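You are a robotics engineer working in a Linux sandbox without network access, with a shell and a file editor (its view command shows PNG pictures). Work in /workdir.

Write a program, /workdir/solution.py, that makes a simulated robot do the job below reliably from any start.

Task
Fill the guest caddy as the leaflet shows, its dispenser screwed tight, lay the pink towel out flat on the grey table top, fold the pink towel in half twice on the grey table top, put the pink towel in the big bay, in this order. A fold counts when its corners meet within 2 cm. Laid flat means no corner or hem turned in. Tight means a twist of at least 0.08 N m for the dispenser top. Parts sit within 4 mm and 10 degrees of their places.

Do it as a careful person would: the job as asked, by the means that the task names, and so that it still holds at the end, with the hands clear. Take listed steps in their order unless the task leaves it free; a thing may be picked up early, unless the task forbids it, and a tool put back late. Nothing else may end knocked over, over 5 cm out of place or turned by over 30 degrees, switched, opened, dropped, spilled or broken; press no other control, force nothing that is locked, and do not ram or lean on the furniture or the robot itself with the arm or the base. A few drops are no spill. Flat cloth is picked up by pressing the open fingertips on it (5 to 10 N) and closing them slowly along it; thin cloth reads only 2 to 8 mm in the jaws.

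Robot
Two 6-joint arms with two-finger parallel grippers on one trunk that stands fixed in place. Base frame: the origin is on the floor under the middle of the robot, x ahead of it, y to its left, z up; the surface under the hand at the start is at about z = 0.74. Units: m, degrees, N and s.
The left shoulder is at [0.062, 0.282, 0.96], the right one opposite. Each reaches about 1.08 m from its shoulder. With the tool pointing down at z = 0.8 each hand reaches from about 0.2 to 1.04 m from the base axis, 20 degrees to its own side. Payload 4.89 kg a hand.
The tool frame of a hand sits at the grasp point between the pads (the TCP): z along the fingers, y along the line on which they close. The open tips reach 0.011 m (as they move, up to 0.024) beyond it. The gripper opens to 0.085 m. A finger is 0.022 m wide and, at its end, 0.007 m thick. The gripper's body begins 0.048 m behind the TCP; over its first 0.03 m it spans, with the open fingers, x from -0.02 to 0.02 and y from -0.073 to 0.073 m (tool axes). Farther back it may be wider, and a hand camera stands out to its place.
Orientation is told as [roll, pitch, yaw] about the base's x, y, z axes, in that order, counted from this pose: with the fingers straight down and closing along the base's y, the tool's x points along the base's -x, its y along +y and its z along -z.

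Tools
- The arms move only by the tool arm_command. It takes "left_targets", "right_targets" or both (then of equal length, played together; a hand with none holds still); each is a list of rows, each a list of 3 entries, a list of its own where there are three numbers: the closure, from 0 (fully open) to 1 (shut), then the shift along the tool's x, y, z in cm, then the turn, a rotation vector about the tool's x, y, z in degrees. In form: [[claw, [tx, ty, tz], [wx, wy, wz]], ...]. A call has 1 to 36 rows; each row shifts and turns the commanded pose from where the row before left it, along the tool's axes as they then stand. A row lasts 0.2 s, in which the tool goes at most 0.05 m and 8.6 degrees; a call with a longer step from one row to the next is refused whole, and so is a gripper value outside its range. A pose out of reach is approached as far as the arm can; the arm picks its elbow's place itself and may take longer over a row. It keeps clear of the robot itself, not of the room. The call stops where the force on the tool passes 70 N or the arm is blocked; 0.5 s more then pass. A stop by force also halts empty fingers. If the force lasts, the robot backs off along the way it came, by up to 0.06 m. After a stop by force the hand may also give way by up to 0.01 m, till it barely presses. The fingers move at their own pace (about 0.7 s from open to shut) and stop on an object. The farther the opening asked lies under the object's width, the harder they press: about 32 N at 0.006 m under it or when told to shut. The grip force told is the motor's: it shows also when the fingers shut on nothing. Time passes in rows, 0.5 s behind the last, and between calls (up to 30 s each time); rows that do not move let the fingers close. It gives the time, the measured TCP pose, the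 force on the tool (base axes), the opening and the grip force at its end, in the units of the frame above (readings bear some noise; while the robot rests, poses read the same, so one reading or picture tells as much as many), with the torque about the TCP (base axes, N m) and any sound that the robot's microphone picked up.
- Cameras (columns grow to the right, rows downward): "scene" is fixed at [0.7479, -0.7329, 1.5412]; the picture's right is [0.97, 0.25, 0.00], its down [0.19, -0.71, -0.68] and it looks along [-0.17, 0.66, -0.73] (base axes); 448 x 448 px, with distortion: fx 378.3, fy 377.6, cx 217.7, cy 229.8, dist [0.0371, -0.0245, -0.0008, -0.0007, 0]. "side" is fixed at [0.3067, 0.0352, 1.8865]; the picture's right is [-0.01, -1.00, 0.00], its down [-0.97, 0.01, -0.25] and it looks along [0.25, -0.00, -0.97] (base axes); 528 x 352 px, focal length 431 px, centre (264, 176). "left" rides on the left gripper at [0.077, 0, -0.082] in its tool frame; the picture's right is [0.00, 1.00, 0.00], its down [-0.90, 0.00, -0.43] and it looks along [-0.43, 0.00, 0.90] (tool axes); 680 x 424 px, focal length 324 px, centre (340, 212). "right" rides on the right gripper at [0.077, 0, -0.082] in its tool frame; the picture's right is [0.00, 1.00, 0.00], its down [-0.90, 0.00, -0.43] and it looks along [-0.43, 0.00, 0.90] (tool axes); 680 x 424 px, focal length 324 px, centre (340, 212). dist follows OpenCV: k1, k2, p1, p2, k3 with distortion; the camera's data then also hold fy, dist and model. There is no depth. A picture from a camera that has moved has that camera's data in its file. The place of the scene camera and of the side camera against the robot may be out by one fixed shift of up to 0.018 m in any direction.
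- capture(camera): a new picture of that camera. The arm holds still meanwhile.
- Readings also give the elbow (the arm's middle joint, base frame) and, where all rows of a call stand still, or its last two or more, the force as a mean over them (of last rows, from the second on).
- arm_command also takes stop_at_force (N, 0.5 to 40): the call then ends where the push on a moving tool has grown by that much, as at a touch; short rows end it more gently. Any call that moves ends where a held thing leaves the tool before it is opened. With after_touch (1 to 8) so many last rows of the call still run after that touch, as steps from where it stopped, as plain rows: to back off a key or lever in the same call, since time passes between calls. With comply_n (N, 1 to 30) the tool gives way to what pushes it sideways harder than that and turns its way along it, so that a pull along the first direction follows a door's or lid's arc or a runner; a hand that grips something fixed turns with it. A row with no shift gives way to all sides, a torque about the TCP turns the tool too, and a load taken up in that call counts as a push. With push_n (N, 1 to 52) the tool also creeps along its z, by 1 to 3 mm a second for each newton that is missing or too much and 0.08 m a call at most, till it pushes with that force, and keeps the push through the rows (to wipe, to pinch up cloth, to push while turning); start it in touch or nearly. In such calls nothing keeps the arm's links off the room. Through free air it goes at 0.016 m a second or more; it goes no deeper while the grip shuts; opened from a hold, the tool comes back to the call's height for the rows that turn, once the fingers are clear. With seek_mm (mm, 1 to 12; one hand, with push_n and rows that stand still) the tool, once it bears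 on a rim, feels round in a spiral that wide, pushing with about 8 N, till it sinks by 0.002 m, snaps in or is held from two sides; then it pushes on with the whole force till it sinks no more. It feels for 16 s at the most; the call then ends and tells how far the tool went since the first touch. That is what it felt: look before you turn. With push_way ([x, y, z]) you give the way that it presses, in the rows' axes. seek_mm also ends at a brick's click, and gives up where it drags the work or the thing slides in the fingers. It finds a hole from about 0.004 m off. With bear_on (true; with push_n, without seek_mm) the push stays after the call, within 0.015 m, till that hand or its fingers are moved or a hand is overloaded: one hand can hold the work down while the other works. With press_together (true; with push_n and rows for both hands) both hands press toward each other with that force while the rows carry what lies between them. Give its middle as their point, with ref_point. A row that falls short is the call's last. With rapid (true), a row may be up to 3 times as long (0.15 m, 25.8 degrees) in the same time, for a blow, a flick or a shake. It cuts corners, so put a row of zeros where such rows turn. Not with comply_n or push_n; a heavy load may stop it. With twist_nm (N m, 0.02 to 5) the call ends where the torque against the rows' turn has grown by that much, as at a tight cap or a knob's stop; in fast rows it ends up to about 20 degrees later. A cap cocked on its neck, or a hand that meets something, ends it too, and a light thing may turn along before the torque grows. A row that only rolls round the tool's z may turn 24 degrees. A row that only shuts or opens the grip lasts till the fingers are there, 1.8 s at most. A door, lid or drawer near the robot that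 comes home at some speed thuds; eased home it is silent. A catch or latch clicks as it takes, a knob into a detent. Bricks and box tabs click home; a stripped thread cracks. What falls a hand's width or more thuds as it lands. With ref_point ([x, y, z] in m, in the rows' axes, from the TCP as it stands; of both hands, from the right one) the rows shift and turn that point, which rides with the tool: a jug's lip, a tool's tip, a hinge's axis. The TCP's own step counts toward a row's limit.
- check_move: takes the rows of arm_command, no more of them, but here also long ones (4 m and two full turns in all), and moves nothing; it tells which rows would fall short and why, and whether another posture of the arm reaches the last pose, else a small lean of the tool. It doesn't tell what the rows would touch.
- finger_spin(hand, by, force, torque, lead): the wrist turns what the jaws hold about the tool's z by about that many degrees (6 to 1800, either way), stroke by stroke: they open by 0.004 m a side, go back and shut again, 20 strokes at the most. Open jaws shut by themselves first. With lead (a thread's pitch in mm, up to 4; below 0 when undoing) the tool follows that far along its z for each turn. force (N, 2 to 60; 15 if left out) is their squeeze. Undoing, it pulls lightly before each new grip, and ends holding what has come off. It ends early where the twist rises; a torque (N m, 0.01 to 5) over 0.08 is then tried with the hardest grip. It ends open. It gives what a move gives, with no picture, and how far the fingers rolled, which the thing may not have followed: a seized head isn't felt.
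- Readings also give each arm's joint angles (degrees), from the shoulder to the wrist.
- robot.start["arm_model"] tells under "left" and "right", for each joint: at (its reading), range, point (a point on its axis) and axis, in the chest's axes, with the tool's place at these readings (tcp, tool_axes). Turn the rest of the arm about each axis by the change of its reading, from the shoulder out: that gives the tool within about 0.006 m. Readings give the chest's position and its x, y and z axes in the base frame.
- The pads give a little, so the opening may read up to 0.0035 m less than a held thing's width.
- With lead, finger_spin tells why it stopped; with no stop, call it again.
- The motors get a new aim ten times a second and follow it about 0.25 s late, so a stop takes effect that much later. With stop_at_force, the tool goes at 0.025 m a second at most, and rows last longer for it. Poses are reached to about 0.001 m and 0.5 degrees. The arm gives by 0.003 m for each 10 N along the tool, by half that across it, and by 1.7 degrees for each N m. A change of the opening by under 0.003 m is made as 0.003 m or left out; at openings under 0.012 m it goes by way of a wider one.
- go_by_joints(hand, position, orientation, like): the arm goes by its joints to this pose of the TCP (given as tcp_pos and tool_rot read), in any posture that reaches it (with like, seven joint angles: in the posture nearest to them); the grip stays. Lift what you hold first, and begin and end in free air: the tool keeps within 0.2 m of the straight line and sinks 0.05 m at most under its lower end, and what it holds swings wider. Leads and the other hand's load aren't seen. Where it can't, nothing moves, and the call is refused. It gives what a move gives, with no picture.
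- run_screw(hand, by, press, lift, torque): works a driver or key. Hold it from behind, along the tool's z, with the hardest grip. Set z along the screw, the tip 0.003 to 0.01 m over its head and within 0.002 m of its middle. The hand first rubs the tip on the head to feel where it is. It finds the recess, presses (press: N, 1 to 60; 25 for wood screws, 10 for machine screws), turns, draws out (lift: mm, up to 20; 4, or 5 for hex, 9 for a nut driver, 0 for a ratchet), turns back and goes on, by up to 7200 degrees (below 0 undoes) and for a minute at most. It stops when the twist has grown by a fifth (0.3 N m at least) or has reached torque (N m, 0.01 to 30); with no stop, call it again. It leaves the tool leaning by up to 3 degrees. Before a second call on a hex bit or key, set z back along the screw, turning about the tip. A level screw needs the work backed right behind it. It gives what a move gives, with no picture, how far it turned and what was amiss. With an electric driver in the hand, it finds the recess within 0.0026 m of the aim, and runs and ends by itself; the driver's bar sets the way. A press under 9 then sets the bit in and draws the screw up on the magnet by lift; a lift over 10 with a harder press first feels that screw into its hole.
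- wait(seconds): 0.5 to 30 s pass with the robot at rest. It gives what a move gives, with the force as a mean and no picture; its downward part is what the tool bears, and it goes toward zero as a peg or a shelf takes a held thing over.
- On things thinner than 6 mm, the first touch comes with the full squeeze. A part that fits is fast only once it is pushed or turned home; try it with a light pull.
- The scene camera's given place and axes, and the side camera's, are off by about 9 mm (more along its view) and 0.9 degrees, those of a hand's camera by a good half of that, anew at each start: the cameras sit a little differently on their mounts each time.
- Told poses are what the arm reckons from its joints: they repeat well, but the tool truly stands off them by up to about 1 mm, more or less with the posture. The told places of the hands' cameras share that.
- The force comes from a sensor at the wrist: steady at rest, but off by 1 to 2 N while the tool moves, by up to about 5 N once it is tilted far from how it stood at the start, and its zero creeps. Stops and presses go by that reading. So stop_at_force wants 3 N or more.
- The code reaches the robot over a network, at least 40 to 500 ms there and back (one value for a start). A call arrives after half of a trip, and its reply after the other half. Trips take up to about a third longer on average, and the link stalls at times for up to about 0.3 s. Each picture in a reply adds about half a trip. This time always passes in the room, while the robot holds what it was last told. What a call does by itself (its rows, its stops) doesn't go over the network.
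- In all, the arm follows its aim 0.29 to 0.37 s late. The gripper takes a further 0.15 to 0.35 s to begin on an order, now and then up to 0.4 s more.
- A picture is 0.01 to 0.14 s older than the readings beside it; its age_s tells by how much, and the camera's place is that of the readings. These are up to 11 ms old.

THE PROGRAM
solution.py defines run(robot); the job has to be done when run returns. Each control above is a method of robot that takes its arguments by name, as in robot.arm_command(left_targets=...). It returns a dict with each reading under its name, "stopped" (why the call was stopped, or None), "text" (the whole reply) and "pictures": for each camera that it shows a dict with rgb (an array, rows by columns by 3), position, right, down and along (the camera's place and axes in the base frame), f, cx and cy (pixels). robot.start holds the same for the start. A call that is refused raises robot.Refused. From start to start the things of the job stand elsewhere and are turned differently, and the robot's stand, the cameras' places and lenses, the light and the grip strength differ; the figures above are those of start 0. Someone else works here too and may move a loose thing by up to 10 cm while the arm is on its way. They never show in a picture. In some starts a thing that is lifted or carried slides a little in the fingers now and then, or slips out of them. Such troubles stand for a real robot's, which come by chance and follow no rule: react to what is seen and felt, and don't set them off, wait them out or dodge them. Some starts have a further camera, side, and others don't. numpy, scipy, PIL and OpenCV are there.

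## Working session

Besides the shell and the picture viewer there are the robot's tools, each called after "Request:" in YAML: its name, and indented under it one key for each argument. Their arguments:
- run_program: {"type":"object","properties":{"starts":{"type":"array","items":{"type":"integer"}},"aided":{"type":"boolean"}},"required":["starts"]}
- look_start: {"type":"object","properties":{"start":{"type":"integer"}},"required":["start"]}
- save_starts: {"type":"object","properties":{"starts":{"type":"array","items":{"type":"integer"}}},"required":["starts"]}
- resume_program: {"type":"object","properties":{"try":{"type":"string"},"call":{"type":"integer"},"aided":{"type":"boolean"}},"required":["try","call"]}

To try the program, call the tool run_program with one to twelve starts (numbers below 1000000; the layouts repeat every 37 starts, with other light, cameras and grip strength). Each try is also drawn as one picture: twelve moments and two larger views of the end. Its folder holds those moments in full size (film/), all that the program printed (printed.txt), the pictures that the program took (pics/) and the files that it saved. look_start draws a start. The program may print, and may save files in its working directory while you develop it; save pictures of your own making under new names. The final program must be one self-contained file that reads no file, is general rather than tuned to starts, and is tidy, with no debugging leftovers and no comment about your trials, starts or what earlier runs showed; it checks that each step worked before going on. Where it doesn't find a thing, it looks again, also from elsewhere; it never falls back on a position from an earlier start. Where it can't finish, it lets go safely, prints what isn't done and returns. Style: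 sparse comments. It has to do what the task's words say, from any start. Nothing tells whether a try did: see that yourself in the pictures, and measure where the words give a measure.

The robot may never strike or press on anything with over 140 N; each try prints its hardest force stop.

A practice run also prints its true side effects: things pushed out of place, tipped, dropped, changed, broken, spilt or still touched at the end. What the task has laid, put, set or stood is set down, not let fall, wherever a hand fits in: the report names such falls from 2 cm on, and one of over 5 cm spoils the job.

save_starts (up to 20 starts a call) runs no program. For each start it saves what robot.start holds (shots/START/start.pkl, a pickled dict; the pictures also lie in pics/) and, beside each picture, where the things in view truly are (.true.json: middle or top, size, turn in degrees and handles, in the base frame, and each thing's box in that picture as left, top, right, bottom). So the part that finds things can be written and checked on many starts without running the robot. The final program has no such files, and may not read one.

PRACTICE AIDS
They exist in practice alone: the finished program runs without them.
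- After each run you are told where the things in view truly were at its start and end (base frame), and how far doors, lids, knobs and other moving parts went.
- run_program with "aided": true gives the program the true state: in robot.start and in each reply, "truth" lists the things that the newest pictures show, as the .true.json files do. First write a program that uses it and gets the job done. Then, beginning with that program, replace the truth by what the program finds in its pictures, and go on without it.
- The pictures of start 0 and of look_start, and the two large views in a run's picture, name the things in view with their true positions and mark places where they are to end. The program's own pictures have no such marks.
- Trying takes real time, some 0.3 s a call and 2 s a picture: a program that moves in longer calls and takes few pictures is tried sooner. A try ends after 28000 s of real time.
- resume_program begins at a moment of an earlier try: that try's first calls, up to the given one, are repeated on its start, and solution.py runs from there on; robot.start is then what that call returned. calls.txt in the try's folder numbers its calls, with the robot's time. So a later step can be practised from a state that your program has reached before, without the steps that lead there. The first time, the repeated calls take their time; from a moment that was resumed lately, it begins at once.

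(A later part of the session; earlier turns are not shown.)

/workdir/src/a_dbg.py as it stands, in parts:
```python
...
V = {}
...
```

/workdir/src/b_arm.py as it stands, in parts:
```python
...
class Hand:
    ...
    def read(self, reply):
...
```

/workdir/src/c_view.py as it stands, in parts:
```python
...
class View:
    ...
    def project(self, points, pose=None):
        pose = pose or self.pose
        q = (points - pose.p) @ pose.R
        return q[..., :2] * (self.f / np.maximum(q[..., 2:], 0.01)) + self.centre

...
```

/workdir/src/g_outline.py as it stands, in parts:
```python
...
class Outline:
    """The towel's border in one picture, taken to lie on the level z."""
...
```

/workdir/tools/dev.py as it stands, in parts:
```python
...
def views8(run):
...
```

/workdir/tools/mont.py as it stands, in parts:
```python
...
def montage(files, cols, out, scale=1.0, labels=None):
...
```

Request:
run_program:
  starts: [17,54,91,128,165,202,16,53,90,33,70,107]
  aided: true

```text
start 17: the program ran to its end; ended at 316 s after 122 calls; force stops 0; side effects: none; picture: runs/023_start17/film.png
truly, at the start (base frame, m): square dispenser bottle middle [0.724, -0.418, 0.765], turned -95.0 degrees; round guest jar middle [0.5, -0.495, 0.779], turned 90.0 degrees; wooden jar lid middle [0.505, -0.405, 0.763], turned 90.0 degrees; oblong soap holder middle [0.47, -0.654, 0.751], turned 77.0 degrees; yellow guest soap middle [0.37, -0.403, 0.764], turned -51.0 degrees; dispenser top middle [0.696, -0.515, 0.754], turned -3.0 degrees; pink towel middle [0.528, -0.225, 0.759], its own corners [[0.567, -0.34, 0.745], [0.612, -0.237, 0.751], [0.643, -0.104, 0.743], [0.534, -0.307, 0.8]], 30% lying open; grey table top top [0.695, -0.1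, 0.74], turned -90.0 degrees; big bay top [0.495, 0.136, 0.746], turned -90.0 degrees; guest caddy middle [0.495, 0.18, 0.755], turned -90.0 degrees; guest set board middle [0.495, -0.45, 0.782], turned -90.0 degrees; blue t-shirt middle [0.683, -0.706, 0.772], its own corners (two of the hem, then the upper outer ends) [[0.604, -0.71, 0.741], [0.676, -0.702, 0.741], [0.732, -0.804, 0.741], [0.628, -0.629, 0.741]], the middle of its top edge [0.767, -0.729, 0.745], 21% lying open
truly, at the end (base frame, m): square dispenser bottle middle [0.724, -0.418, 0.765], turned -95.0 degrees; round guest jar middle [0.501, -0.525, 0.779], turned 90.0 degrees; wooden jar lid middle [0.505, -0.435, 0.763], turned 91.0 degrees; oblong soap holder middle [0.47, -0.654, 0.751], turned 77.0 degrees; yellow guest soap middle [0.37, -0.434, 0.764], turned -51.0 degrees; dispenser top middle [0.691, -0.523, 0.751], turned -28.0 degrees; pink towel middle [0.494, 0.173, 0.758], its own corners [[0.575, 0.107, 0.761], [0.602, 0.116, 0.754], [0.608, 0.133, 0.754], [0.593, 0.125, 0.768]], 28% lying open; grey table top top [0.695, -0.1, 0.74], turned -90.0 degrees; big bay top [0.496, 0.169, 0.746], turned -90.0 degrees; guest caddy middle [0.495, 0.213, 0.755], turned -90.0 degrees; guest set board middle [0.496, -0.48, 0.782], turned -90.0 degrees; blue t-shirt middle [0.683, -0.706, 0.772], its own corners (two of the hem, then the upper outer ends) [[0.604, -0.71, 0.741], [0.676, -0.702, 0.741], [0.732, -0.804, 0.741], [0.628, -0.629, 0.741]], the middle of its top edge [0.767, -0.729, 0.745], 21% lying open; caddy leaflet middle [0.882, -0.068, 0.873], turned -95.0 degrees

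start 54: the program ran to its end; ended at 241 s after 96 calls; force stops 0; side effects: none; picture: runs/023_start54/film.png
truly, at the start (base frame, m): square dispenser bottle middle [0.724, -0.418, 0.765], turned -95.0 degrees; round guest jar middle [0.5, -0.495, 0.779], turned 90.0 degrees; wooden jar lid middle [0.505, -0.405, 0.763], turned 90.0 degrees; oblong soap holder middle [0.47, -0.654, 0.751], turned 77.0 degrees; yellow guest soap middle [0.37, -0.403, 0.764], turned -51.0 degrees; dispenser top middle [0.696, -0.515, 0.754], turned -3.0 degrees; pink towel middle [0.528, -0.225, 0.759], its own corners [[0.567, -0.34, 0.745], [0.612, -0.237, 0.751], [0.643, -0.104, 0.743], [0.534, -0.307, 0.8]], 30% lying open; grey table top top [0.695, -0.1, 0.74], turned -90.0 degrees; big bay top [0.495, 0.136, 0.746], turned -90.0 degrees; caddy leaflet middle [0.882, -0.068, 0.873], turned -95.0 degrees; guest caddy middle [0.495, 0.18, 0.755], turned -90.0 degrees; guest set board middle [0.495, -0.45, 0.782], turned -90.0 degrees
truly, at the end (base frame, m): square dispenser bottle middle [0.724, -0.418, 0.765], turned -95.0 degrees; round guest jar middle [0.499, -0.523, 0.779], turned 90.0 degrees; wooden jar lid middle [0.504, -0.434, 0.763], turned 90.0 degrees; oblong soap holder middle [0.47, -0.654, 0.751], turned 77.0 degrees; yellow guest soap middle [0.369, -0.431, 0.764], turned -52.0 degrees; dispenser top middle [0.687, -0.518, 0.755], turned 56.0 degrees; pink towel middle [0.488, 0.175, 0.758], its own corners [[0.59, 0.111, 0.761], [0.574, 0.097, 0.755], [0.574, 0.095, 0.749], [0.6, 0.137, 0.763]], 27% lying open; grey table top top [0.695, -0.1, 0.74], turned -90.0 degrees; big bay top [0.495, 0.171, 0.746], turned -90.0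 degrees; guest caddy middle [0.495, 0.215, 0.755], turned -90.0 degrees; guest set board middle [0.494, -0.479, 0.782], turned -90.0 degrees; blue t-shirt middle [0.683, -0.706, 0.772], its own corners (two of the hem, then the upper outer ends) [[0.604, -0.71, 0.741], [0.676, -0.702, 0.741], [0.732, -0.804, 0.741], [0.628, -0.629, 0.741]], the middle of its top edge [0.767, -0.729, 0.745], 21% lying open; caddy leaflet middle [0.882, -0.068, 0.873], turned -95.0 degrees

start 91: the program ran to its end; ended at 240 s after 95 calls; force stops 0; side effects: none; picture: runs/023_start91/film.png
truly, at the start (base frame, m): square dispenser bottle middle [0.724, -0.418, 0.765], turned -95.0 degrees; round guest jar middle [0.5, -0.495, 0.779], turned 90.0 degrees; wooden jar lid middle [0.505, -0.405, 0.763], turned 90.0 degrees; oblong soap holder middle [0.47, -0.654, 0.751], turned 77.0 degrees; yellow guest soap middle [0.37, -0.403, 0.764], turned -51.0 degrees; dispenser top middle [0.696, -0.515, 0.754], turned -3.0 degrees; pink towel middle [0.528, -0.225, 0.759], its own corners [[0.567, -0.34, 0.745], [0.612, -0.237, 0.751], [0.643, -0.104, 0.743], [0.534, -0.307, 0.8]], 30% lying open; grey table top top [0.695, -0.1, 0.74], turned -90.0 degrees; big bay top [0.495, 0.136, 0.746], turned -90.0 degrees; guest caddy middle [0.495, 0.18, 0.755], turned -90.0 degrees; caddy leaflet middle [0.882, -0.068, 0.873], turned -95.0 degrees; guest set board middle [0.495, -0.45, 0.782], turned -90.0 degrees
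truly, at the end (base frame, m): square dispenser bottle middle [0.724, -0.418, 0.765], turned -95.0 degrees; round guest jar middle [0.5, -0.523, 0.779], turned 90.0 degrees; wooden jar lid middle [0.505, -0.434, 0.763], turned 90.0 degrees; oblong soap holder middle [0.47, -0.654, 0.751], turned 77.0 degrees; yellow guest soap middle [0.37, -0.432, 0.764], turned -52.0 degrees; dispenser top middle [0.687, -0.518, 0.755], turned 55.0 degrees; pink towel middle [0.501, 0.17, 0.758], its own corners [[0.589, 0.104, 0.757], [0.604, 0.109, 0.753], [0.613, 0.12, 0.749], [0.595, 0.121, 0.769]], 28% lying open; grey table top top [0.695, -0.1, 0.74], turned -90.0 degrees; big bay top [0.495, 0.17, 0.746], turned -90.0 degrees; guest caddy middle [0.495, 0.214, 0.755], turned -90.0 degrees; guest set board middle [0.495, -0.479, 0.782], turned -90.0 degrees; blue t-shirt middle [0.683, -0.706, 0.772], its own corners (two of the hem, then the upper outer ends) [[0.604, -0.71, 0.741], [0.676, -0.702, 0.741], [0.732, -0.804, 0.741], [0.628, -0.629, 0.741]], the middle of its top edge [0.767, -0.729, 0.745], 21% lying open; caddy leaflet middle [0.882, -0.068, 0.873], turned -95.0 degrees

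start 128: the program ran to its end; ended at 299 s after 114 calls; force stops 0; side effects: none; picture: runs/023_start128/film.png
truly, at the start (base frame, m): square dispenser bottle middle [0.724, -0.418, 0.765], turned -95.0 degrees; round guest jar middle [0.5, -0.495, 0.779], turned 90.0 degrees; wooden jar lid middle [0.505, -0.405, 0.763], turned 90.0 degrees; oblong soap holder middle [0.47, -0.654, 0.751], turned 77.0 degrees; yellow guest soap middle [0.37, -0.403, 0.764], turned -51.0 degrees; dispenser top middle [0.696, -0.515, 0.754], turned -3.0 degrees; pink towel middle [0.528, -0.225, 0.759], its own corners [[0.567, -0.34, 0.745], [0.612, -0.237, 0.751], [0.643, -0.104, 0.743], [0.534, -0.307, 0.8]], 30% lying open; grey table top top [0.695, -0.1, 0.74], turned -90.0 degrees; big bay top [0.495, 0.136, 0.746], turned -90.0 degrees; guest caddy middle [0.495, 0.18, 0.755], turned -90.0 degrees; guest set board middle [0.495, -0.45, 0.782], turned -90.0 degrees; caddy leaflet middle [0.882, -0.068, 0.873], turned -95.0 degrees
truly, at the end (base frame, m): square dispenser bottle middle [0.724, -0.418, 0.765], turned -95.0 degrees; round guest jar middle [0.5, -0.523, 0.779], turned 90.0 degrees; wooden jar lid middle [0.504, -0.434, 0.763], turned 90.0 degrees; oblong soap holder middle [0.47, -0.654, 0.751], turned 77.0 degrees; yellow guest soap middle [0.369, -0.432, 0.764], turned -51.0 degrees; dispenser top middle [0.687, -0.518, 0.755], turned 55.0 degrees; pink towel middle [0.5, 0.176, 0.76], its own corners [[0.591, 0.12, 0.764], [0.601, 0.124, 0.756], [0.615, 0.13, 0.758], [0.601, 0.134, 0.769]], 26% lying open; grey table top top [0.695, -0.1, 0.74], turned -90.0 degrees; big bay top [0.495, 0.171, 0.746], turned -90.0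 degrees; guest caddy middle [0.495, 0.215, 0.755], turned -90.0 degrees; guest set board middle [0.495, -0.479, 0.782], turned -90.0 degrees; blue t-shirt middle [0.683, -0.706, 0.772], its own corners (two of the hem, then the upper outer ends) [[0.604, -0.71, 0.741], [0.676, -0.702, 0.741], [0.732, -0.804, 0.741], [0.628, -0.629, 0.741]], the middle of its top edge [0.767, -0.729, 0.745], 21% lying open; caddy leaflet middle [0.882, -0.068, 0.873], turned -95.0 degrees

start 165: the program ran to its end; ended at 242 s after 89 calls; force stops 0; side effects: none; picture: runs/023_start165/film.png
truly, at the start (base frame, m): square dispenser bottle middle [0.724, -0.418, 0.765], turned -95.0 degrees; round guest jar middle [0.5, -0.495, 0.779], turned 90.0 degrees; wooden jar lid middle [0.505, -0.405, 0.763], turned 90.0 degrees; oblong soap holder middle [0.47, -0.654, 0.751], turned 77.0 degrees; yellow guest soap middle [0.37, -0.403, 0.764], turned -51.0 degrees; dispenser top middle [0.696, -0.515, 0.754], turned -3.0 degrees; pink towel middle [0.528, -0.225, 0.759], its own corners [[0.567, -0.34, 0.745], [0.612, -0.237, 0.751], [0.643, -0.104, 0.743], [0.534, -0.307, 0.8]], 30% lying open; grey table top top [0.695, -0.1, 0.74], turned -90.0 degrees; big bay top [0.495, 0.136, 0.746], turned -90.0 degrees; guest set board middle [0.495, -0.45, 0.782], turned -90.0 degrees; caddy leaflet middle [0.882, -0.068, 0.873], turned -95.0 degrees; guest caddy middle [0.495, 0.18, 0.755], turned -90.0 degrees
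truly, at the end (base frame, m): square dispenser bottle middle [0.724, -0.418, 0.765], turned -95.0 degrees; round guest jar middle [0.5, -0.525, 0.779], turned 90.0 degrees; wooden jar lid middle [0.505, -0.435, 0.763], turned 90.0 degrees; oblong soap holder middle [0.47, -0.654, 0.751], turned 77.0 degrees; yellow guest soap middle [0.371, -0.433, 0.764], turned -52.0 degrees; dispenser top middle [0.691, -0.525, 0.751], turned -27.0 degrees; pink towel middle [0.503, 0.172, 0.758], its own corners [[0.592, 0.112, 0.761], [0.609, 0.113, 0.755], [0.615, 0.122, 0.754], [0.596, 0.125, 0.77]], 29% lying open; grey table top top [0.695, -0.1, 0.74], turned -90.0 degrees; big bay top [0.495, 0.171, 0.746], turned -90.0 degrees; guest caddy middle [0.495, 0.215, 0.755], turned -90.0 degrees; guest set board middle [0.495, -0.48, 0.782], turned -90.0 degrees; blue t-shirt middle [0.683, -0.706, 0.772], its own corners (two of the hem, then the upper outer ends) [[0.604, -0.71, 0.741], [0.676, -0.702, 0.741], [0.732, -0.804, 0.741], [0.628, -0.629, 0.741]], the middle of its top edge [0.767, -0.729, 0.745], 21% lying open; caddy leaflet middle [0.882, -0.068, 0.873], turned -95.0 degrees

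start 202: the program ran to its end; ended at 272 s after 96 calls; force stops 0; side effects: none; picture: runs/023_start202/film.png
truly, at the start (base frame, m): square dispenser bottle middle [0.724, -0.418, 0.765], turned -95.0 degrees; round guest jar middle [0.5, -0.495, 0.779], turned 90.0 degrees; wooden jar lid middle [0.505, -0.405, 0.763], turned 90.0 degrees; oblong soap holder middle [0.47, -0.654, 0.751], turned 77.0 degrees; yellow guest soap middle [0.37, -0.403, 0.764], turned -51.0 degrees; dispenser top middle [0.696, -0.515, 0.754], turned -3.0 degrees; pink towel middle [0.528, -0.225, 0.759], its own corners [[0.567, -0.34, 0.745], [0.612, -0.237, 0.751], [0.643, -0.104, 0.743], [0.534, -0.307, 0.8]], 30% lying open; grey table top top [0.695, -0.1, 0.74], turned -90.0 degrees; big bay top [0.495, 0.136, 0.746], turned -90.0 degrees; guest caddy middle [0.495, 0.18, 0.755], turned -90.0 degrees; caddy leaflet middle [0.882, -0.068, 0.873], turned -95.0 degrees; guest set board middle [0.495, -0.45, 0.782], turned -90.0 degrees
truly, at the end (base frame, m): square dispenser bottle middle [0.724, -0.418, 0.765], turned -95.0 degrees; round guest jar middle [0.499, -0.524, 0.779], turned 89.0 degrees; wooden jar lid middle [0.505, -0.435, 0.763], turned 90.0 degrees; oblong soap holder middle [0.47, -0.654, 0.751], turned 77.0 degrees; yellow guest soap middle [0.37, -0.431, 0.764], turned -52.0 degrees; dispenser top middle [0.686, -0.519, 0.755], turned 58.0 degrees; pink towel middle [0.502, 0.181, 0.758], its own corners [[0.584, 0.118, 0.761], [0.604, 0.117, 0.755], [0.614, 0.125, 0.749], [0.593, 0.13, 0.768]], 28% lying open; grey table top top [0.695, -0.1, 0.74], turned -90.0 degrees; big bay top [0.494, 0.171, 0.746], turned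 -91.0 degrees; guest caddy middle [0.495, 0.215, 0.755], turned -91.0 degrees; guest set board middle [0.494, -0.48, 0.782], turned -90.0 degrees; blue t-shirt middle [0.683, -0.706, 0.772], its own corners (two of the hem, then the upper outer ends) [[0.604, -0.71, 0.741], [0.676, -0.702, 0.741], [0.732, -0.804, 0.741], [0.628, -0.629, 0.741]], the middle of its top edge [0.767, -0.729, 0.745], 21% lying open; caddy leaflet middle [0.882, -0.068, 0.873], turned -95.0 degrees

start 16: the program ran to its end; ended at 237 s after 89 calls; force stops 0; side effects: none; picture: runs/023_start16/film.png
truly, at the start (base frame, m): square dispenser bottle middle [0.677, -0.445, 0.785], turned -70.0 degrees; round guest jar middle [0.439, -0.494, 0.779], turned 90.0 degrees; wooden jar lid middle [0.48, -0.404, 0.763], turned -134.0 degrees; oblong soap holder middle [0.372, -0.62, 0.751], turned -75.0 degrees; yellow guest soap middle [0.342, -0.426, 0.764], turned -107.0 degrees; dispenser top middle [0.569, -0.371, 0.774], turned 16.0 degrees; pink towel middle [0.477, -0.157, 0.76], its own corners [[0.499, -0.278, 0.744], [0.577, -0.151, 0.759], [0.609, -0.058, 0.744], [0.458, -0.243, 0.797]], 31% lying open; grey table top top [0.645, -0.1, 0.74], turned -90.0 degrees; big bay top [0.445, 0.136, 0.746], turned -90.0 degrees; caddy leaflet middle [0.743, -0.09, 0.873], turned -88.0 degrees; guest caddy middle [0.445, 0.18, 0.755], turned -90.0 degrees; guest set board middle [0.434, -0.449, 0.782], turned -90.0 degrees
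truly, at the end (base frame, m): square dispenser bottle middle [0.677, -0.445, 0.785], turned -70.0 degrees; round guest jar middle [0.439, -0.524, 0.779], turned 90.0 degrees; wooden jar lid middle [0.48, -0.435, 0.763], turned -134.0 degrees; oblong soap holder middle [0.372, -0.62, 0.751], turned -75.0 degrees; yellow guest soap middle [0.342, -0.456, 0.764], turned -108.0 degrees; dispenser top middle [0.567, -0.405, 0.774], turned 35.0 degrees; pink towel middle [0.447, 0.164, 0.759], its own corners [[0.542, 0.108, 0.761], [0.552, 0.113, 0.755], [0.542, 0.084, 0.761], [0.548, 0.124, 0.769]], 26% lying open; grey table top top [0.645, -0.1, 0.74], turned -90.0 degrees; big bay top [0.444, 0.171, 0.746], turned -90.0 degrees; guest caddy middle [0.445, 0.215, 0.755], turned -90.0 degrees; guest set board middle [0.434, -0.48, 0.782], turned -90.0 degrees; blue t-shirt middle [0.633, -0.706, 0.772], its own corners (two of the hem, then the upper outer ends) [[0.554, -0.71, 0.741], [0.626, -0.702, 0.741], [0.682, -0.804, 0.741], [0.578, -0.629, 0.741]], the middle of its top edge [0.717, -0.729, 0.745], 21% lying open; caddy leaflet middle [0.743, -0.09, 0.873], turned -88.0 degrees

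start 53: the program ran to its end; ended at 200 s after 78 calls; force stops 0; side effects: none; picture: runs/023_start53/film.png
truly, at the start (base frame, m): square dispenser bottle middle [0.677, -0.445, 0.785], turned -70.0 degrees; round guest jar middle [0.439, -0.494, 0.779], turned 90.0 degrees; wooden jar lid middle [0.48, -0.404, 0.763], turned -134.0 degrees; oblong soap holder middle [0.372, -0.62, 0.751], turned -75.0 degrees; yellow guest soap middle [0.342, -0.426, 0.764], turned -107.0 degrees; dispenser top middle [0.569, -0.371, 0.774], turned 16.0 degrees; pink towel middle [0.477, -0.157, 0.76], its own corners [[0.499, -0.278, 0.744], [0.577, -0.151, 0.759], [0.609, -0.058, 0.744], [0.458, -0.243, 0.797]], 31% lying open; grey table top top [0.645, -0.1, 0.74], turned -90.0 degrees; big bay top [0.445, 0.136, 0.746], turned -90.0 degrees; caddy leaflet middle [0.743, -0.09, 0.873], turned -88.0 degrees; guest caddy middle [0.445, 0.18, 0.755], turned -90.0 degrees; guest set board middle [0.434, -0.449, 0.782], turned -90.0 degrees
truly, at the end (base frame, m): square dispenser bottle middle [0.677, -0.445, 0.785], turned -70.0 degrees; round guest jar middle [0.439, -0.526, 0.779], turned 90.0 degrees; wooden jar lid middle [0.48, -0.436, 0.763], turned -134.0 degrees; oblong soap holder middle [0.372, -0.62, 0.751], turned -75.0 degrees; yellow guest soap middle [0.342, -0.457, 0.764], turned -108.0 degrees; dispenser top middle [0.567, -0.405, 0.774], turned 38.0 degrees; pink towel middle [0.447, -0.169, 0.744], its own corners [[0.547, -0.35, 0.743], [0.356, -0.358, 0.743], [0.297, 0.024, 0.743], [0.57, 0.048, 0.744]], 92% lying open; grey table top top [0.645, -0.1, 0.74], turned -90.0 degrees; big bay top [0.444, 0.169, 0.746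], turned -90.0 degrees; guest caddy middle [0.444, 0.213, 0.755], turned -90.0 degrees; caddy leaflet middle [0.743, -0.09, 0.873], turned -88.0 degrees

start 90: the program ran to its end; ended at 248 s after 100 calls; force stops 0; side effects: none; picture: runs/023_start90/film.png
truly, at the start (base frame, m): square dispenser bottle middle [0.677, -0.445, 0.785], turned -70.0 degrees; round guest jar middle [0.439, -0.494, 0.779], turned 90.0 degrees; wooden jar lid middle [0.48, -0.404, 0.763], turned -134.0 degrees; oblong soap holder middle [0.372, -0.62, 0.751], turned -75.0 degrees; yellow guest soap middle [0.342, -0.426, 0.764], turned -107.0 degrees; dispenser top middle [0.569, -0.371, 0.774], turned 16.0 degrees; pink towel middle [0.477, -0.157, 0.76], its own corners [[0.499, -0.278, 0.744], [0.577, -0.151, 0.759], [0.609, -0.058, 0.744], [0.458, -0.243, 0.797]], 31% lying open; grey table top top [0.645, -0.1, 0.74], turned -90.0 degrees; big bay top [0.445, 0.136, 0.746], turned -90.0 degrees; guest set board middle [0.434, -0.449, 0.782], turned -90.0 degrees; guest caddy middle [0.445, 0.18, 0.755], turned -90.0 degrees; blue t-shirt middle [0.633, -0.706, 0.772], its own corners (two of the hem, then the upper outer ends) [[0.554, -0.71, 0.741], [0.626, -0.702, 0.741], [0.682, -0.804, 0.741], [0.578, -0.629, 0.741]], the middle of its top edge [0.717, -0.729, 0.745], 21% lying open
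truly, at the end (base frame, m): square dispenser bottle middle [0.677, -0.445, 0.785], turned -70.0 degrees; round guest jar middle [0.439, -0.524, 0.779], turned 90.0 degrees; wooden jar lid middle [0.48, -0.435, 0.763], turned -134.0 degrees; oblong soap holder middle [0.372, -0.62, 0.751], turned -75.0 degrees; yellow guest soap middle [0.342, -0.457, 0.764], turned -107.0 degrees; dispenser top middle [0.567, -0.402, 0.774], turned 44.0 degrees; pink towel middle [0.441, 0.171, 0.758], its own corners [[0.527, 0.106, 0.769], [0.521, 0.076, 0.776], [0.562, 0.123, 0.749], [0.548, 0.14, 0.766]], 30% lying open; grey table top top [0.645, -0.1, 0.74], turned -90.0 degrees; big bay top [0.445, 0.17, 0.746], turned -90.0 degrees; guest caddy middle [0.445, 0.214, 0.755], turned -90.0 degrees; guest set board middle [0.434, -0.48, 0.782], turned -90.0 degrees; blue t-shirt middle [0.633, -0.706, 0.772], its own corners (two of the hem, then the upper outer ends) [[0.554, -0.71, 0.741], [0.626, -0.702, 0.741], [0.682, -0.804, 0.741], [0.578, -0.629, 0.741]], the middle of its top edge [0.717, -0.729, 0.745], 21% lying open; caddy leaflet middle [0.743, -0.09, 0.873], turned -88.0 degrees

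start 33: the program ran to its end; ended at 215 s after 96 calls; force stops 0; side effects: none; picture: runs/023_start33/film.png
truly, at the start (base frame, m): square dispenser bottle middle [0.522, -0.487, 0.794], turned 77.0 degrees; round guest jar middle [0.616, -0.445, 0.779], turned 93.0 degrees; wooden jar lid middle [0.616, -0.355, 0.763], turned 93.0 degrees; oblong soap holder middle [0.793, -0.347, 0.757], turned 65.0 degrees; yellow guest soap middle [0.698, -0.464, 0.764], turned -96.0 degrees; dispenser top middle [0.43, -0.325, 0.762], turned -155.0 degrees; pink towel middle [0.618, -0.184, 0.759], its own corners [[0.652, -0.306, 0.745], [0.736, -0.185, 0.743], [0.746, -0.079, 0.744], [0.601, -0.272, 0.794]], 32% lying open; grey table top top [0.795, -0.05, 0.74], turned -90.0 degrees; big bay top [0.595, 0.186, 0.746], turned -90.0 degrees; guest caddy middle [0.595, 0.23, 0.755], turned -90.0 degrees; guest set board middle [0.608, -0.401, 0.782], turned -87.0 degrees; caddy leaflet middle [0.907, -0.043, 0.873], turned -77.0 degrees
truly, at the end (base frame, m): square dispenser bottle middle [0.514, -0.508, 0.794], turned 73.0 degrees; round guest jar middle [0.611, -0.473, 0.779], turned 90.0 degrees; wooden jar lid middle [0.615, -0.384, 0.763], turned 90.0 degrees; oblong soap holder middle [0.79, -0.376, 0.757], turned 77.0 degrees; yellow guest soap middle [0.692, -0.495, 0.764], turned -98.0 degrees; dispenser top middle [0.45, -0.327, 0.752], turned -35.0 degrees; pink towel middle [0.568, -0.112, 0.744], its own corners [[0.709, -0.314, 0.743], [0.438, -0.317, 0.764], [0.437, 0.092, 0.746], [0.706, 0.097, 0.744]], 98% lying open; grey table top top [0.795, -0.05, 0.74], turned -90.0 degrees; big bay top [0.595, 0.22, 0.746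], turned -90.0 degrees; guest caddy middle [0.595, 0.264, 0.755], turned -90.0 degrees; caddy leaflet middle [0.907, -0.043, 0.873], turned -77.0 degrees

start 70: the program ran to its end; ended at 225 s after 89 calls; force stops 0; side effects: none; picture: runs/023_start70/film.png
truly, at the start (base frame, m): square dispenser bottle middle [0.522, -0.487, 0.794], turned 77.0 degrees; round guest jar middle [0.616, -0.445, 0.779], turned 93.0 degrees; wooden jar lid middle [0.616, -0.355, 0.763], turned 93.0 degrees; oblong soap holder middle [0.793, -0.347, 0.757], turned 65.0 degrees; yellow guest soap middle [0.698, -0.464, 0.764], turned -96.0 degrees; dispenser top middle [0.43, -0.325, 0.762], turned -155.0 degrees; pink towel middle [0.618, -0.184, 0.759], its own corners [[0.652, -0.306, 0.745], [0.736, -0.185, 0.743], [0.746, -0.079, 0.744], [0.601, -0.272, 0.794]], 32% lying open; grey table top top [0.795, -0.05, 0.74], turned -90.0 degrees; big bay top [0.595, 0.186, 0.746], turned -90.0 degrees; guest caddy middle [0.595, 0.23, 0.755], turned -90.0 degrees; guest set board middle [0.608, -0.401, 0.782], turned -87.0 degrees; caddy leaflet middle [0.907, -0.043, 0.873], turned -77.0 degrees
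truly, at the end (base frame, m): square dispenser bottle middle [0.514, -0.509, 0.794], turned 72.0 degrees; round guest jar middle [0.61, -0.475, 0.779], turned 89.0 degrees; wooden jar lid middle [0.615, -0.385, 0.763], turned 90.0 degrees; oblong soap holder middle [0.79, -0.377, 0.757], turned 77.0 degrees; yellow guest soap middle [0.691, -0.497, 0.764], turned -99.0 degrees; dispenser top middle [0.445, -0.334, 0.752], turned -42.0 degrees; pink towel middle [0.578, 0.258, 0.764], its own corners [[0.554, 0.145, 0.798], [0.538, 0.12, 0.761], [0.71, 0.242, 0.749], [0.705, 0.242, 0.756]], 31% lying open; grey table top top [0.795, -0.05, 0.74], turned -90.0 degrees; big bay top [0.594, 0.237, 0.746], turned -91.0 degrees; guest caddy middle [0.595, 0.281, 0.755], turned -91.0 degrees; guest set board middle [0.605, -0.43, 0.782], turned -90.0 degrees; caddy leaflet middle [0.907, -0.043, 0.873], turned -77.0 degrees; blue t-shirt middle [0.783, -0.656, 0.772], its own corners (two of the hem, then the upper outer ends) [[0.704, -0.66, 0.741], [0.776, -0.652, 0.741], [0.832, -0.754, 0.741], [0.728, -0.579, 0.741]], the middle of its top edge [0.867, -0.679, 0.745], 21% lying open

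start 107: the program ran to its end; ended at 304 s after 114 calls; force stops 0; side effects: none; picture: runs/023_start107/film.png
truly, at the start (base frame, m): square dispenser bottle middle [0.522, -0.487, 0.794], turned 77.0 degrees; round guest jar middle [0.616, -0.445, 0.779], turned 93.0 degrees; wooden jar lid middle [0.616, -0.355, 0.763], turned 93.0 degrees; oblong soap holder middle [0.793, -0.347, 0.757], turned 65.0 degrees; yellow guest soap middle [0.698, -0.464, 0.764], turned -96.0 degrees; dispenser top middle [0.43, -0.325, 0.762], turned -155.0 degrees; pink towel middle [0.618, -0.184, 0.759], its own corners [[0.652, -0.306, 0.745], [0.736, -0.185, 0.743], [0.746, -0.079, 0.744], [0.601, -0.272, 0.794]], 32% lying open; grey table top top [0.795, -0.05, 0.74], turned -90.0 degrees; big bay top [0.595, 0.186, 0.746], turned -90.0 degrees; guest caddy middle [0.595, 0.23, 0.755], turned -90.0 degrees; guest set board middle [0.608, -0.401, 0.782], turned -87.0 degrees; caddy leaflet middle [0.907, -0.043, 0.873], turned -77.0 degrees
truly, at the end (base frame, m): square dispenser bottle middle [0.514, -0.508, 0.794], turned 72.0 degrees; round guest jar middle [0.61, -0.473, 0.779], turned 89.0 degrees; wooden jar lid middle [0.615, -0.384, 0.763], turned 90.0 degrees; oblong soap holder middle [0.79, -0.375, 0.757], turned 78.0 degrees; yellow guest soap middle [0.692, -0.496, 0.764], turned -98.0 degrees; dispenser top middle [0.437, -0.355, 0.76], turned -123.0 degrees; pink towel middle [0.589, 0.232, 0.759], its own corners [[0.686, 0.184, 0.762], [0.674, 0.137, 0.76], [0.671, 0.133, 0.755], [0.69, 0.196, 0.768]], 28% lying open; grey table top top [0.795, -0.05, 0.74], turned -90.0 degrees; big bay top [0.595, 0.22, 0.746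], turned -90.0 degrees; guest caddy middle [0.595, 0.264, 0.755], turned -90.0 degrees; guest set board middle [0.605, -0.429, 0.782], turned -90.0 degrees; caddy leaflet middle [0.907, -0.043, 0.873], turned -77.0 degrees; blue t-shirt middle [0.783, -0.656, 0.772], its own corners (two of the hem, then the upper outer ends) [[0.704, -0.66, 0.741], [0.776, -0.652, 0.741], [0.832, -0.754, 0.741], [0.728, -0.579, 0.741]], the middle of its top edge [0.867, -0.679, 0.745], 21% lying open
```

```bash
cd /workdir; python tools/tf.py 023 17 54 91 128 165 202 16 53 90 33 70 107
```

```text
17 {38 0.304} l2:4.4 t0.6 r0:4.4 (d.452) l3:6.1 (e.300) {119 0.827} l2:6.1 r-1:6.7 (e.350) {149 1.003} l3:5.7 r0:4.4 (e.323) {179 1.015} l2:4.0 r1:4.4 (e.317) {207 1.038FLAT} l-1:4.0 r-1:4.0 l-1:8.4 r-1:7.6 l-1:8.8 r-1:12.4
   245s strip [0.284,0.217] (-2,6,11) (0,7,7)
   280s pack  [0.16,0.219] (7,-6,3) (-15,1,3) (13,-3,7) (-4,8,22) max 28
   316s pack  [0.232,0.165] (7,-4,14) (13,13,14) (-20,-13,21) (-2,5,28) max 42
54 {36 0.307} l2:4.1 t2.5 t0.8 r0:4.3 (d.461) l3:5.3 (e.344) {133 1.037FLAT} l-1:5.3 r-1:5.5 l-1:8.9 r-1:10.8 l-1:8.4 r-1:12.0
   175s strip [0.285,0.216] (-12,10,12) (-20,-8,6)
   208s pack  [0.154,0.221] (7,-3,3) (-12,-3,3) (11,-2,14) (-8,8,21) max 23
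   241s pack  [0.234,0.158] (-11,-15,9) (-11,-13,15) (5,1,21) (15,27,23) max 49
91 {36 0.304} l2:5.6 t2.2 t0.5 r0:4.0 (d.459) l3:5.3 (e.348) {130 1.021FLAT} l-1:7.3 r-1:5.6 l-1:9.6 r-1:10.9 l-1:15.5 r-1:12.5
   172s strip [0.264,0.217] (-8,7,11) (-6,11,10)
   207s pack  [0.154,0.223] (6,-1,3) (-13,11,3) (12,-10,7) (-6,1,22) max 32
   240s pack  [0.23,0.168] (13,7,9) (4,-4,13) (-11,-9,17) (-5,8,29) max 28
128 {36 0.304} l2:6.4 t0.7 r0:6.4 (d.453) l3:4.4 (e.302) {118 0.908} l2:6.0 r-1:7.1 (e.317) {149 1.030} l3:6.0 r0:4.4 (e.316) {181 1.036FLAT} l-1:6.9 r-1:7.6 l-1:14.7 r-1:12.9 l-1:14.7 r-1:14.5
   228s strip [0.276,0.217] (-3,11,11) (-2,15,11)
   264s pack  [0.155,0.22] (-8,6,3) (6,-1,4) (9,-10,13) (-6,5,22) max 23
   299s pack  [0.233,0.152] (-1,-3,16) (13,3,18) (-11,-7,24) (-1,7,29) max 26
165 {40 0.310} l2:5.9 t0.6 r0:5.6 (d.469) l3:5.6 (e.351) {123 1.037FLAT} l-1:3.9 r-1:6.7 l-1:7.6 r-1:8.1 l-1:12.0 r-1:8.4
   167s strip [0.277,0.219] (-6,7,11) (-5,9,11)
   207s pack  [0.157,0.228] (3,2,3) (-12,11,3) (12,-11,8) (-4,-3,24) max 33
   241s pack  [0.231,0.17] (12,4,14) (6,-5,15) (-11,-6,21) (-7,7,30) max 25
202 {42 0.304} l2:4.4 t1.9 t0.5 r0:6.0 (d.462) l3:4.4 (e.347) {151 1.044FLAT} l-1:5.6 r-1:6.4 l-1:9.2 r-1:8.8 l-1:12.0 r-1:13.2
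   198s strip [0.27,0.218] (-3,8,10) (-6,7,9)
   235s pack  [0.156,0.229] (-11,12,3) (3,2,7) (13,-12,11) (-4,-3,23) max 33
   272s pack  [0.231,0.164] (15,3,9) (5,-5,15) (-15,-5,21) (-6,8,28) max 30
16 {39 0.314} l2:6.1 t0.7 r0:6.1 (d.481) l3:6.5 (e.350) {120 1.024FLAT} l-1:4.6 r-1:6.8 l-1:12.2 r-1:9.9 l-1:10.6 r-1:9.1
   165s strip [0.278,0.217] (-4,7,9) (-3,10,10)
   202s pack  [0.156,0.22] (6,-2,3) (-12,6,3) (11,-7,8) (-4,4,21) max 26
   236s pack  [0.224,0.161] (6,6,15) (-4,1,21) (-4,-23,21) (2,17,29) max 40
53 {42 0.314} l2:4.3 t0.5 r0:4.3 (d.478) l3:3.9 (e.348) {132 0.991} l3:3.9 r-1:6.2 (e.336) {166 0.980} l3:3.9 r-1:8.2 (e.321) {200 0.962}

90 {37 0.314} l2:6.1 t0.7 r0:6.1 (d.480) l3:4.4 (e.352) {115 1.014} l3:4.4 r0:5.4 (e.332) {143 1.019FLAT} l-1:6.5 r-1:6.1 l-1:6.5 r-1:9.9 l-1:11.2 r-1:8.8
   184s strip [0.27,0.216] (-3,7,8) (-2,13,10)
   216s pack  [0.167,0.222] (-4,-16,3) (0,10,9) (-13,14,25) (16,-10,28) max 37
   248s pack  [0.231,0.182] (22,12,9) (8,29,26) (-13,-5,29) (-19,-35,36) max 69
33 {36 0.351} l2:4.1 t0.5 r0:4.1 (d.454) l3:5.5 (e.296) {117 0.914} l3:5.5 t0.7 r1:5.5 (d.435) RF l3:4.1 r0:6.5 (e.315) {215 1.036}

70 {36 0.355} l2:6.4 t0.6 r0:6.8 (d.479) l3:6.4 (e.351) {113 1.038FLAT} l-1:5.6 r-1:7.2 l-1:8.4 r-1:11.2 l-1:9.6 r-1:11.2
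   155s strip [0.268,0.219] (-7,5,8) (-4,13,11)
   188s pack  [0.205,0.242] (-57,-51,2) (2,48,3) (66,-41,7) (-10,45,16) max 124
   225s strip [0.243,0.24] (-5,0,16) (16,25,58)
107 {38 0.353} l2:6.2 t0.6 r0:6.2 (d.454) l3:5.9 (e.299) {121 0.896} l2:5.5 r-1:7.4 (e.339) {154 1.016} l3:5.5 r0:5.5 (e.322) {187 1.042FLAT} l-1:6.2 r-1:3.9 l-1:10.5 r-1:8.6 l-1:12.1 r-1:10.9
   235s strip [0.264,0.217] (-1,4,8) (-1,11,10)
   268s pack  [0.166,0.22] (22,-6,3) (3,1,4) (-10,-2,17) (-16,7,21) max 40
   304s pack  [0.231,0.177] (-9,-30,15) (-6,-25,20) (6,21,22) (10,34,28) max 65
```

```bash
cd /workdir; grep -n "pic \|  O \|pair" runs/023_start165/log.txt | cut -c1-140 | tail -12; grep "pic " runs/023_start91/log.txt | tail -3;  grep "pic " runs/023_start107/log.txt | tail -3; grep "pic " runs/023_start70/log.txt | tail -3; cat tools/t_outline.py
```

```text
35:  94   O [0.518,-0.199] -0.0 [0.231,0.491] area 0.590 cut  [0.558,-0.292]:0.9 [0.636,-0.11]:0.9
43: 123 pic 11 r
45: 123   O [0.527,-0.149] 3.8 [0.287,0.423] area 1.037 whole FLAT [0.412,-0.369]:0.8 [0.685,-0.344]:1.0 [0.653,0.066]:0.7 [0.377,0.054]:0.5
46: 123 pair 0.396 0.063 False 4/-0 4/12
55: 167 pic 12 r
57: 167   O [0.538,-0.147] -1.1 [0.277,0.219] area 0.526 cut  [0.671,-0.26]:0.8 [0.678,-0.044]:0.8
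58: 167 pair 0.402 0.059 False -91/-0 89/0
67: 207 pic 13 r
69: 207   O [0.511,-0.144] 1.6 [0.157,0.228] area 0.291 whole  [0.438,-0.243]:2.2 [0.567,-0.257]:1.4 [0.587,-0.048]:2.8 [0.432,-0.036]:1.9
70: 207 pair 1.416 0.070 True 92/-12 92/12
79: 241 pic 14 l
81: 241   O [0.498,0.164] 0.3 [0.231,0.17] area 0.300 whole  [0.61,0.113]:1.7 [0.61,0.25]:1.8 [0.408,0.245]:2.3
 172 pic 13 r
 207 pic 14 r
 240 pic 15 l
 235 pic 14 r
 268 pic 15 r
 304 pic 16 l
 155 pic 12 r
 188 pic 13 r
 225 pic 14 l
exec(open('/workdir/tools/dev.py').read())
def draw_outline(v,o,s=1):
    im=bgr(v.raw).copy()
    for u,r in zip(v.project(o.points),o.real): cv2.circle(im,tuple(u.round().astype(int)),0,(0,255,0) if r else (255,0,0),-1)
    for c in o.corners:
        a,b=v.project(np.array([c.tip,c.tip+0.03*c.inward])).round().astype(int)
        cv2.line(im,tuple(a),tuple(b),(255,0,0),1); cv2.putText(im,'%.1f'%c.fault,tuple(a),0,0.5,(0,0,0),1)
    t=v.raw['truth'].get('pink towel')
    if t:
        for k,u in enumerate(v.project(np.array(t['own_corners']))): cv2.circle(im,tuple(u.round().astype(int)),3,(0,255,255),1)
    return im
if __name__=='__main__':
    ims=[]
    for s in S7:
        V,T=cal7(s,['over','sur','cal'])
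        best=None
        for v in V:
            try: o=Outline(v)
            except Failed: continue
            q=o.real.mean()*unit(v.eye-o.middle)[2]
            if not best or q>best[0]: best=(q,v,o)
        _,v,o=best; im=draw_outline(v,o); u=v.project(o.middle)
        ims.append(cv2.getRectSubPix(im,(300,300),(float(u[0]),float(u[1]))))
        c=o.freest()
        print(s,'%.2f'%c.fault,np.round(np.linalg.norm((np.array(T['pink towel']['own_corners'])-c.tip)[:,:2],axis=1),3))
    montage(ims,6,'v/m.png')
```

```bash
cd /workdir; cat > tools/tc.py <<'E'
# crops around the towel: python tools/tc.py COLS SIZE ZOOM run:tags ...
import sys
__name__='x'; exec(open('/workdir/tools/t_outline.py').read())
ims=[];lab=[]
n=int(sys.argv[2]); z=float(sys.argv[3])
for a in sys.argv[4:]:
    run,_,sel=a.partition(':'); V=views8(run)
    tags=eval('['+sel+']'); last=V[-1].tag
    tags=[t if t>=0 else last+1+t for t in tags]
    for v in [v for v in V if v.tag in tags]:
        im=bgr(v.raw).copy()
        t=v.raw['truth'].get('pink towel')
        try: u=v.project(Outline(v).middle)
        except Failed: u=(340,212)
        im=cv2.resize(cv2.getRectSubPix(im,(n,n),(float(u[0]),float(u[1]))),None,fx=z,fy=z,interpolation=cv2.INTER_CUBIC)
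        if t:
            for k,p in enumerate(v.project(np.array(t['own_corners']))): cv2.circle(im,tuple(((p-u+n/2)*z).round().astype(int)),2,(0,255,255),1)
        ims.append(im); lab.append('%s %d'%(run[9:],v.tag))
montage(ims,int(sys.argv[1]),'v/m.png',1,lab)
E
python tools/tc.py 3 300 1.6 023_start165:-3,-2,-1 023_start107:-3,-2,-1 023_start70:-3,-2,-1
```

```text
(no output)
```

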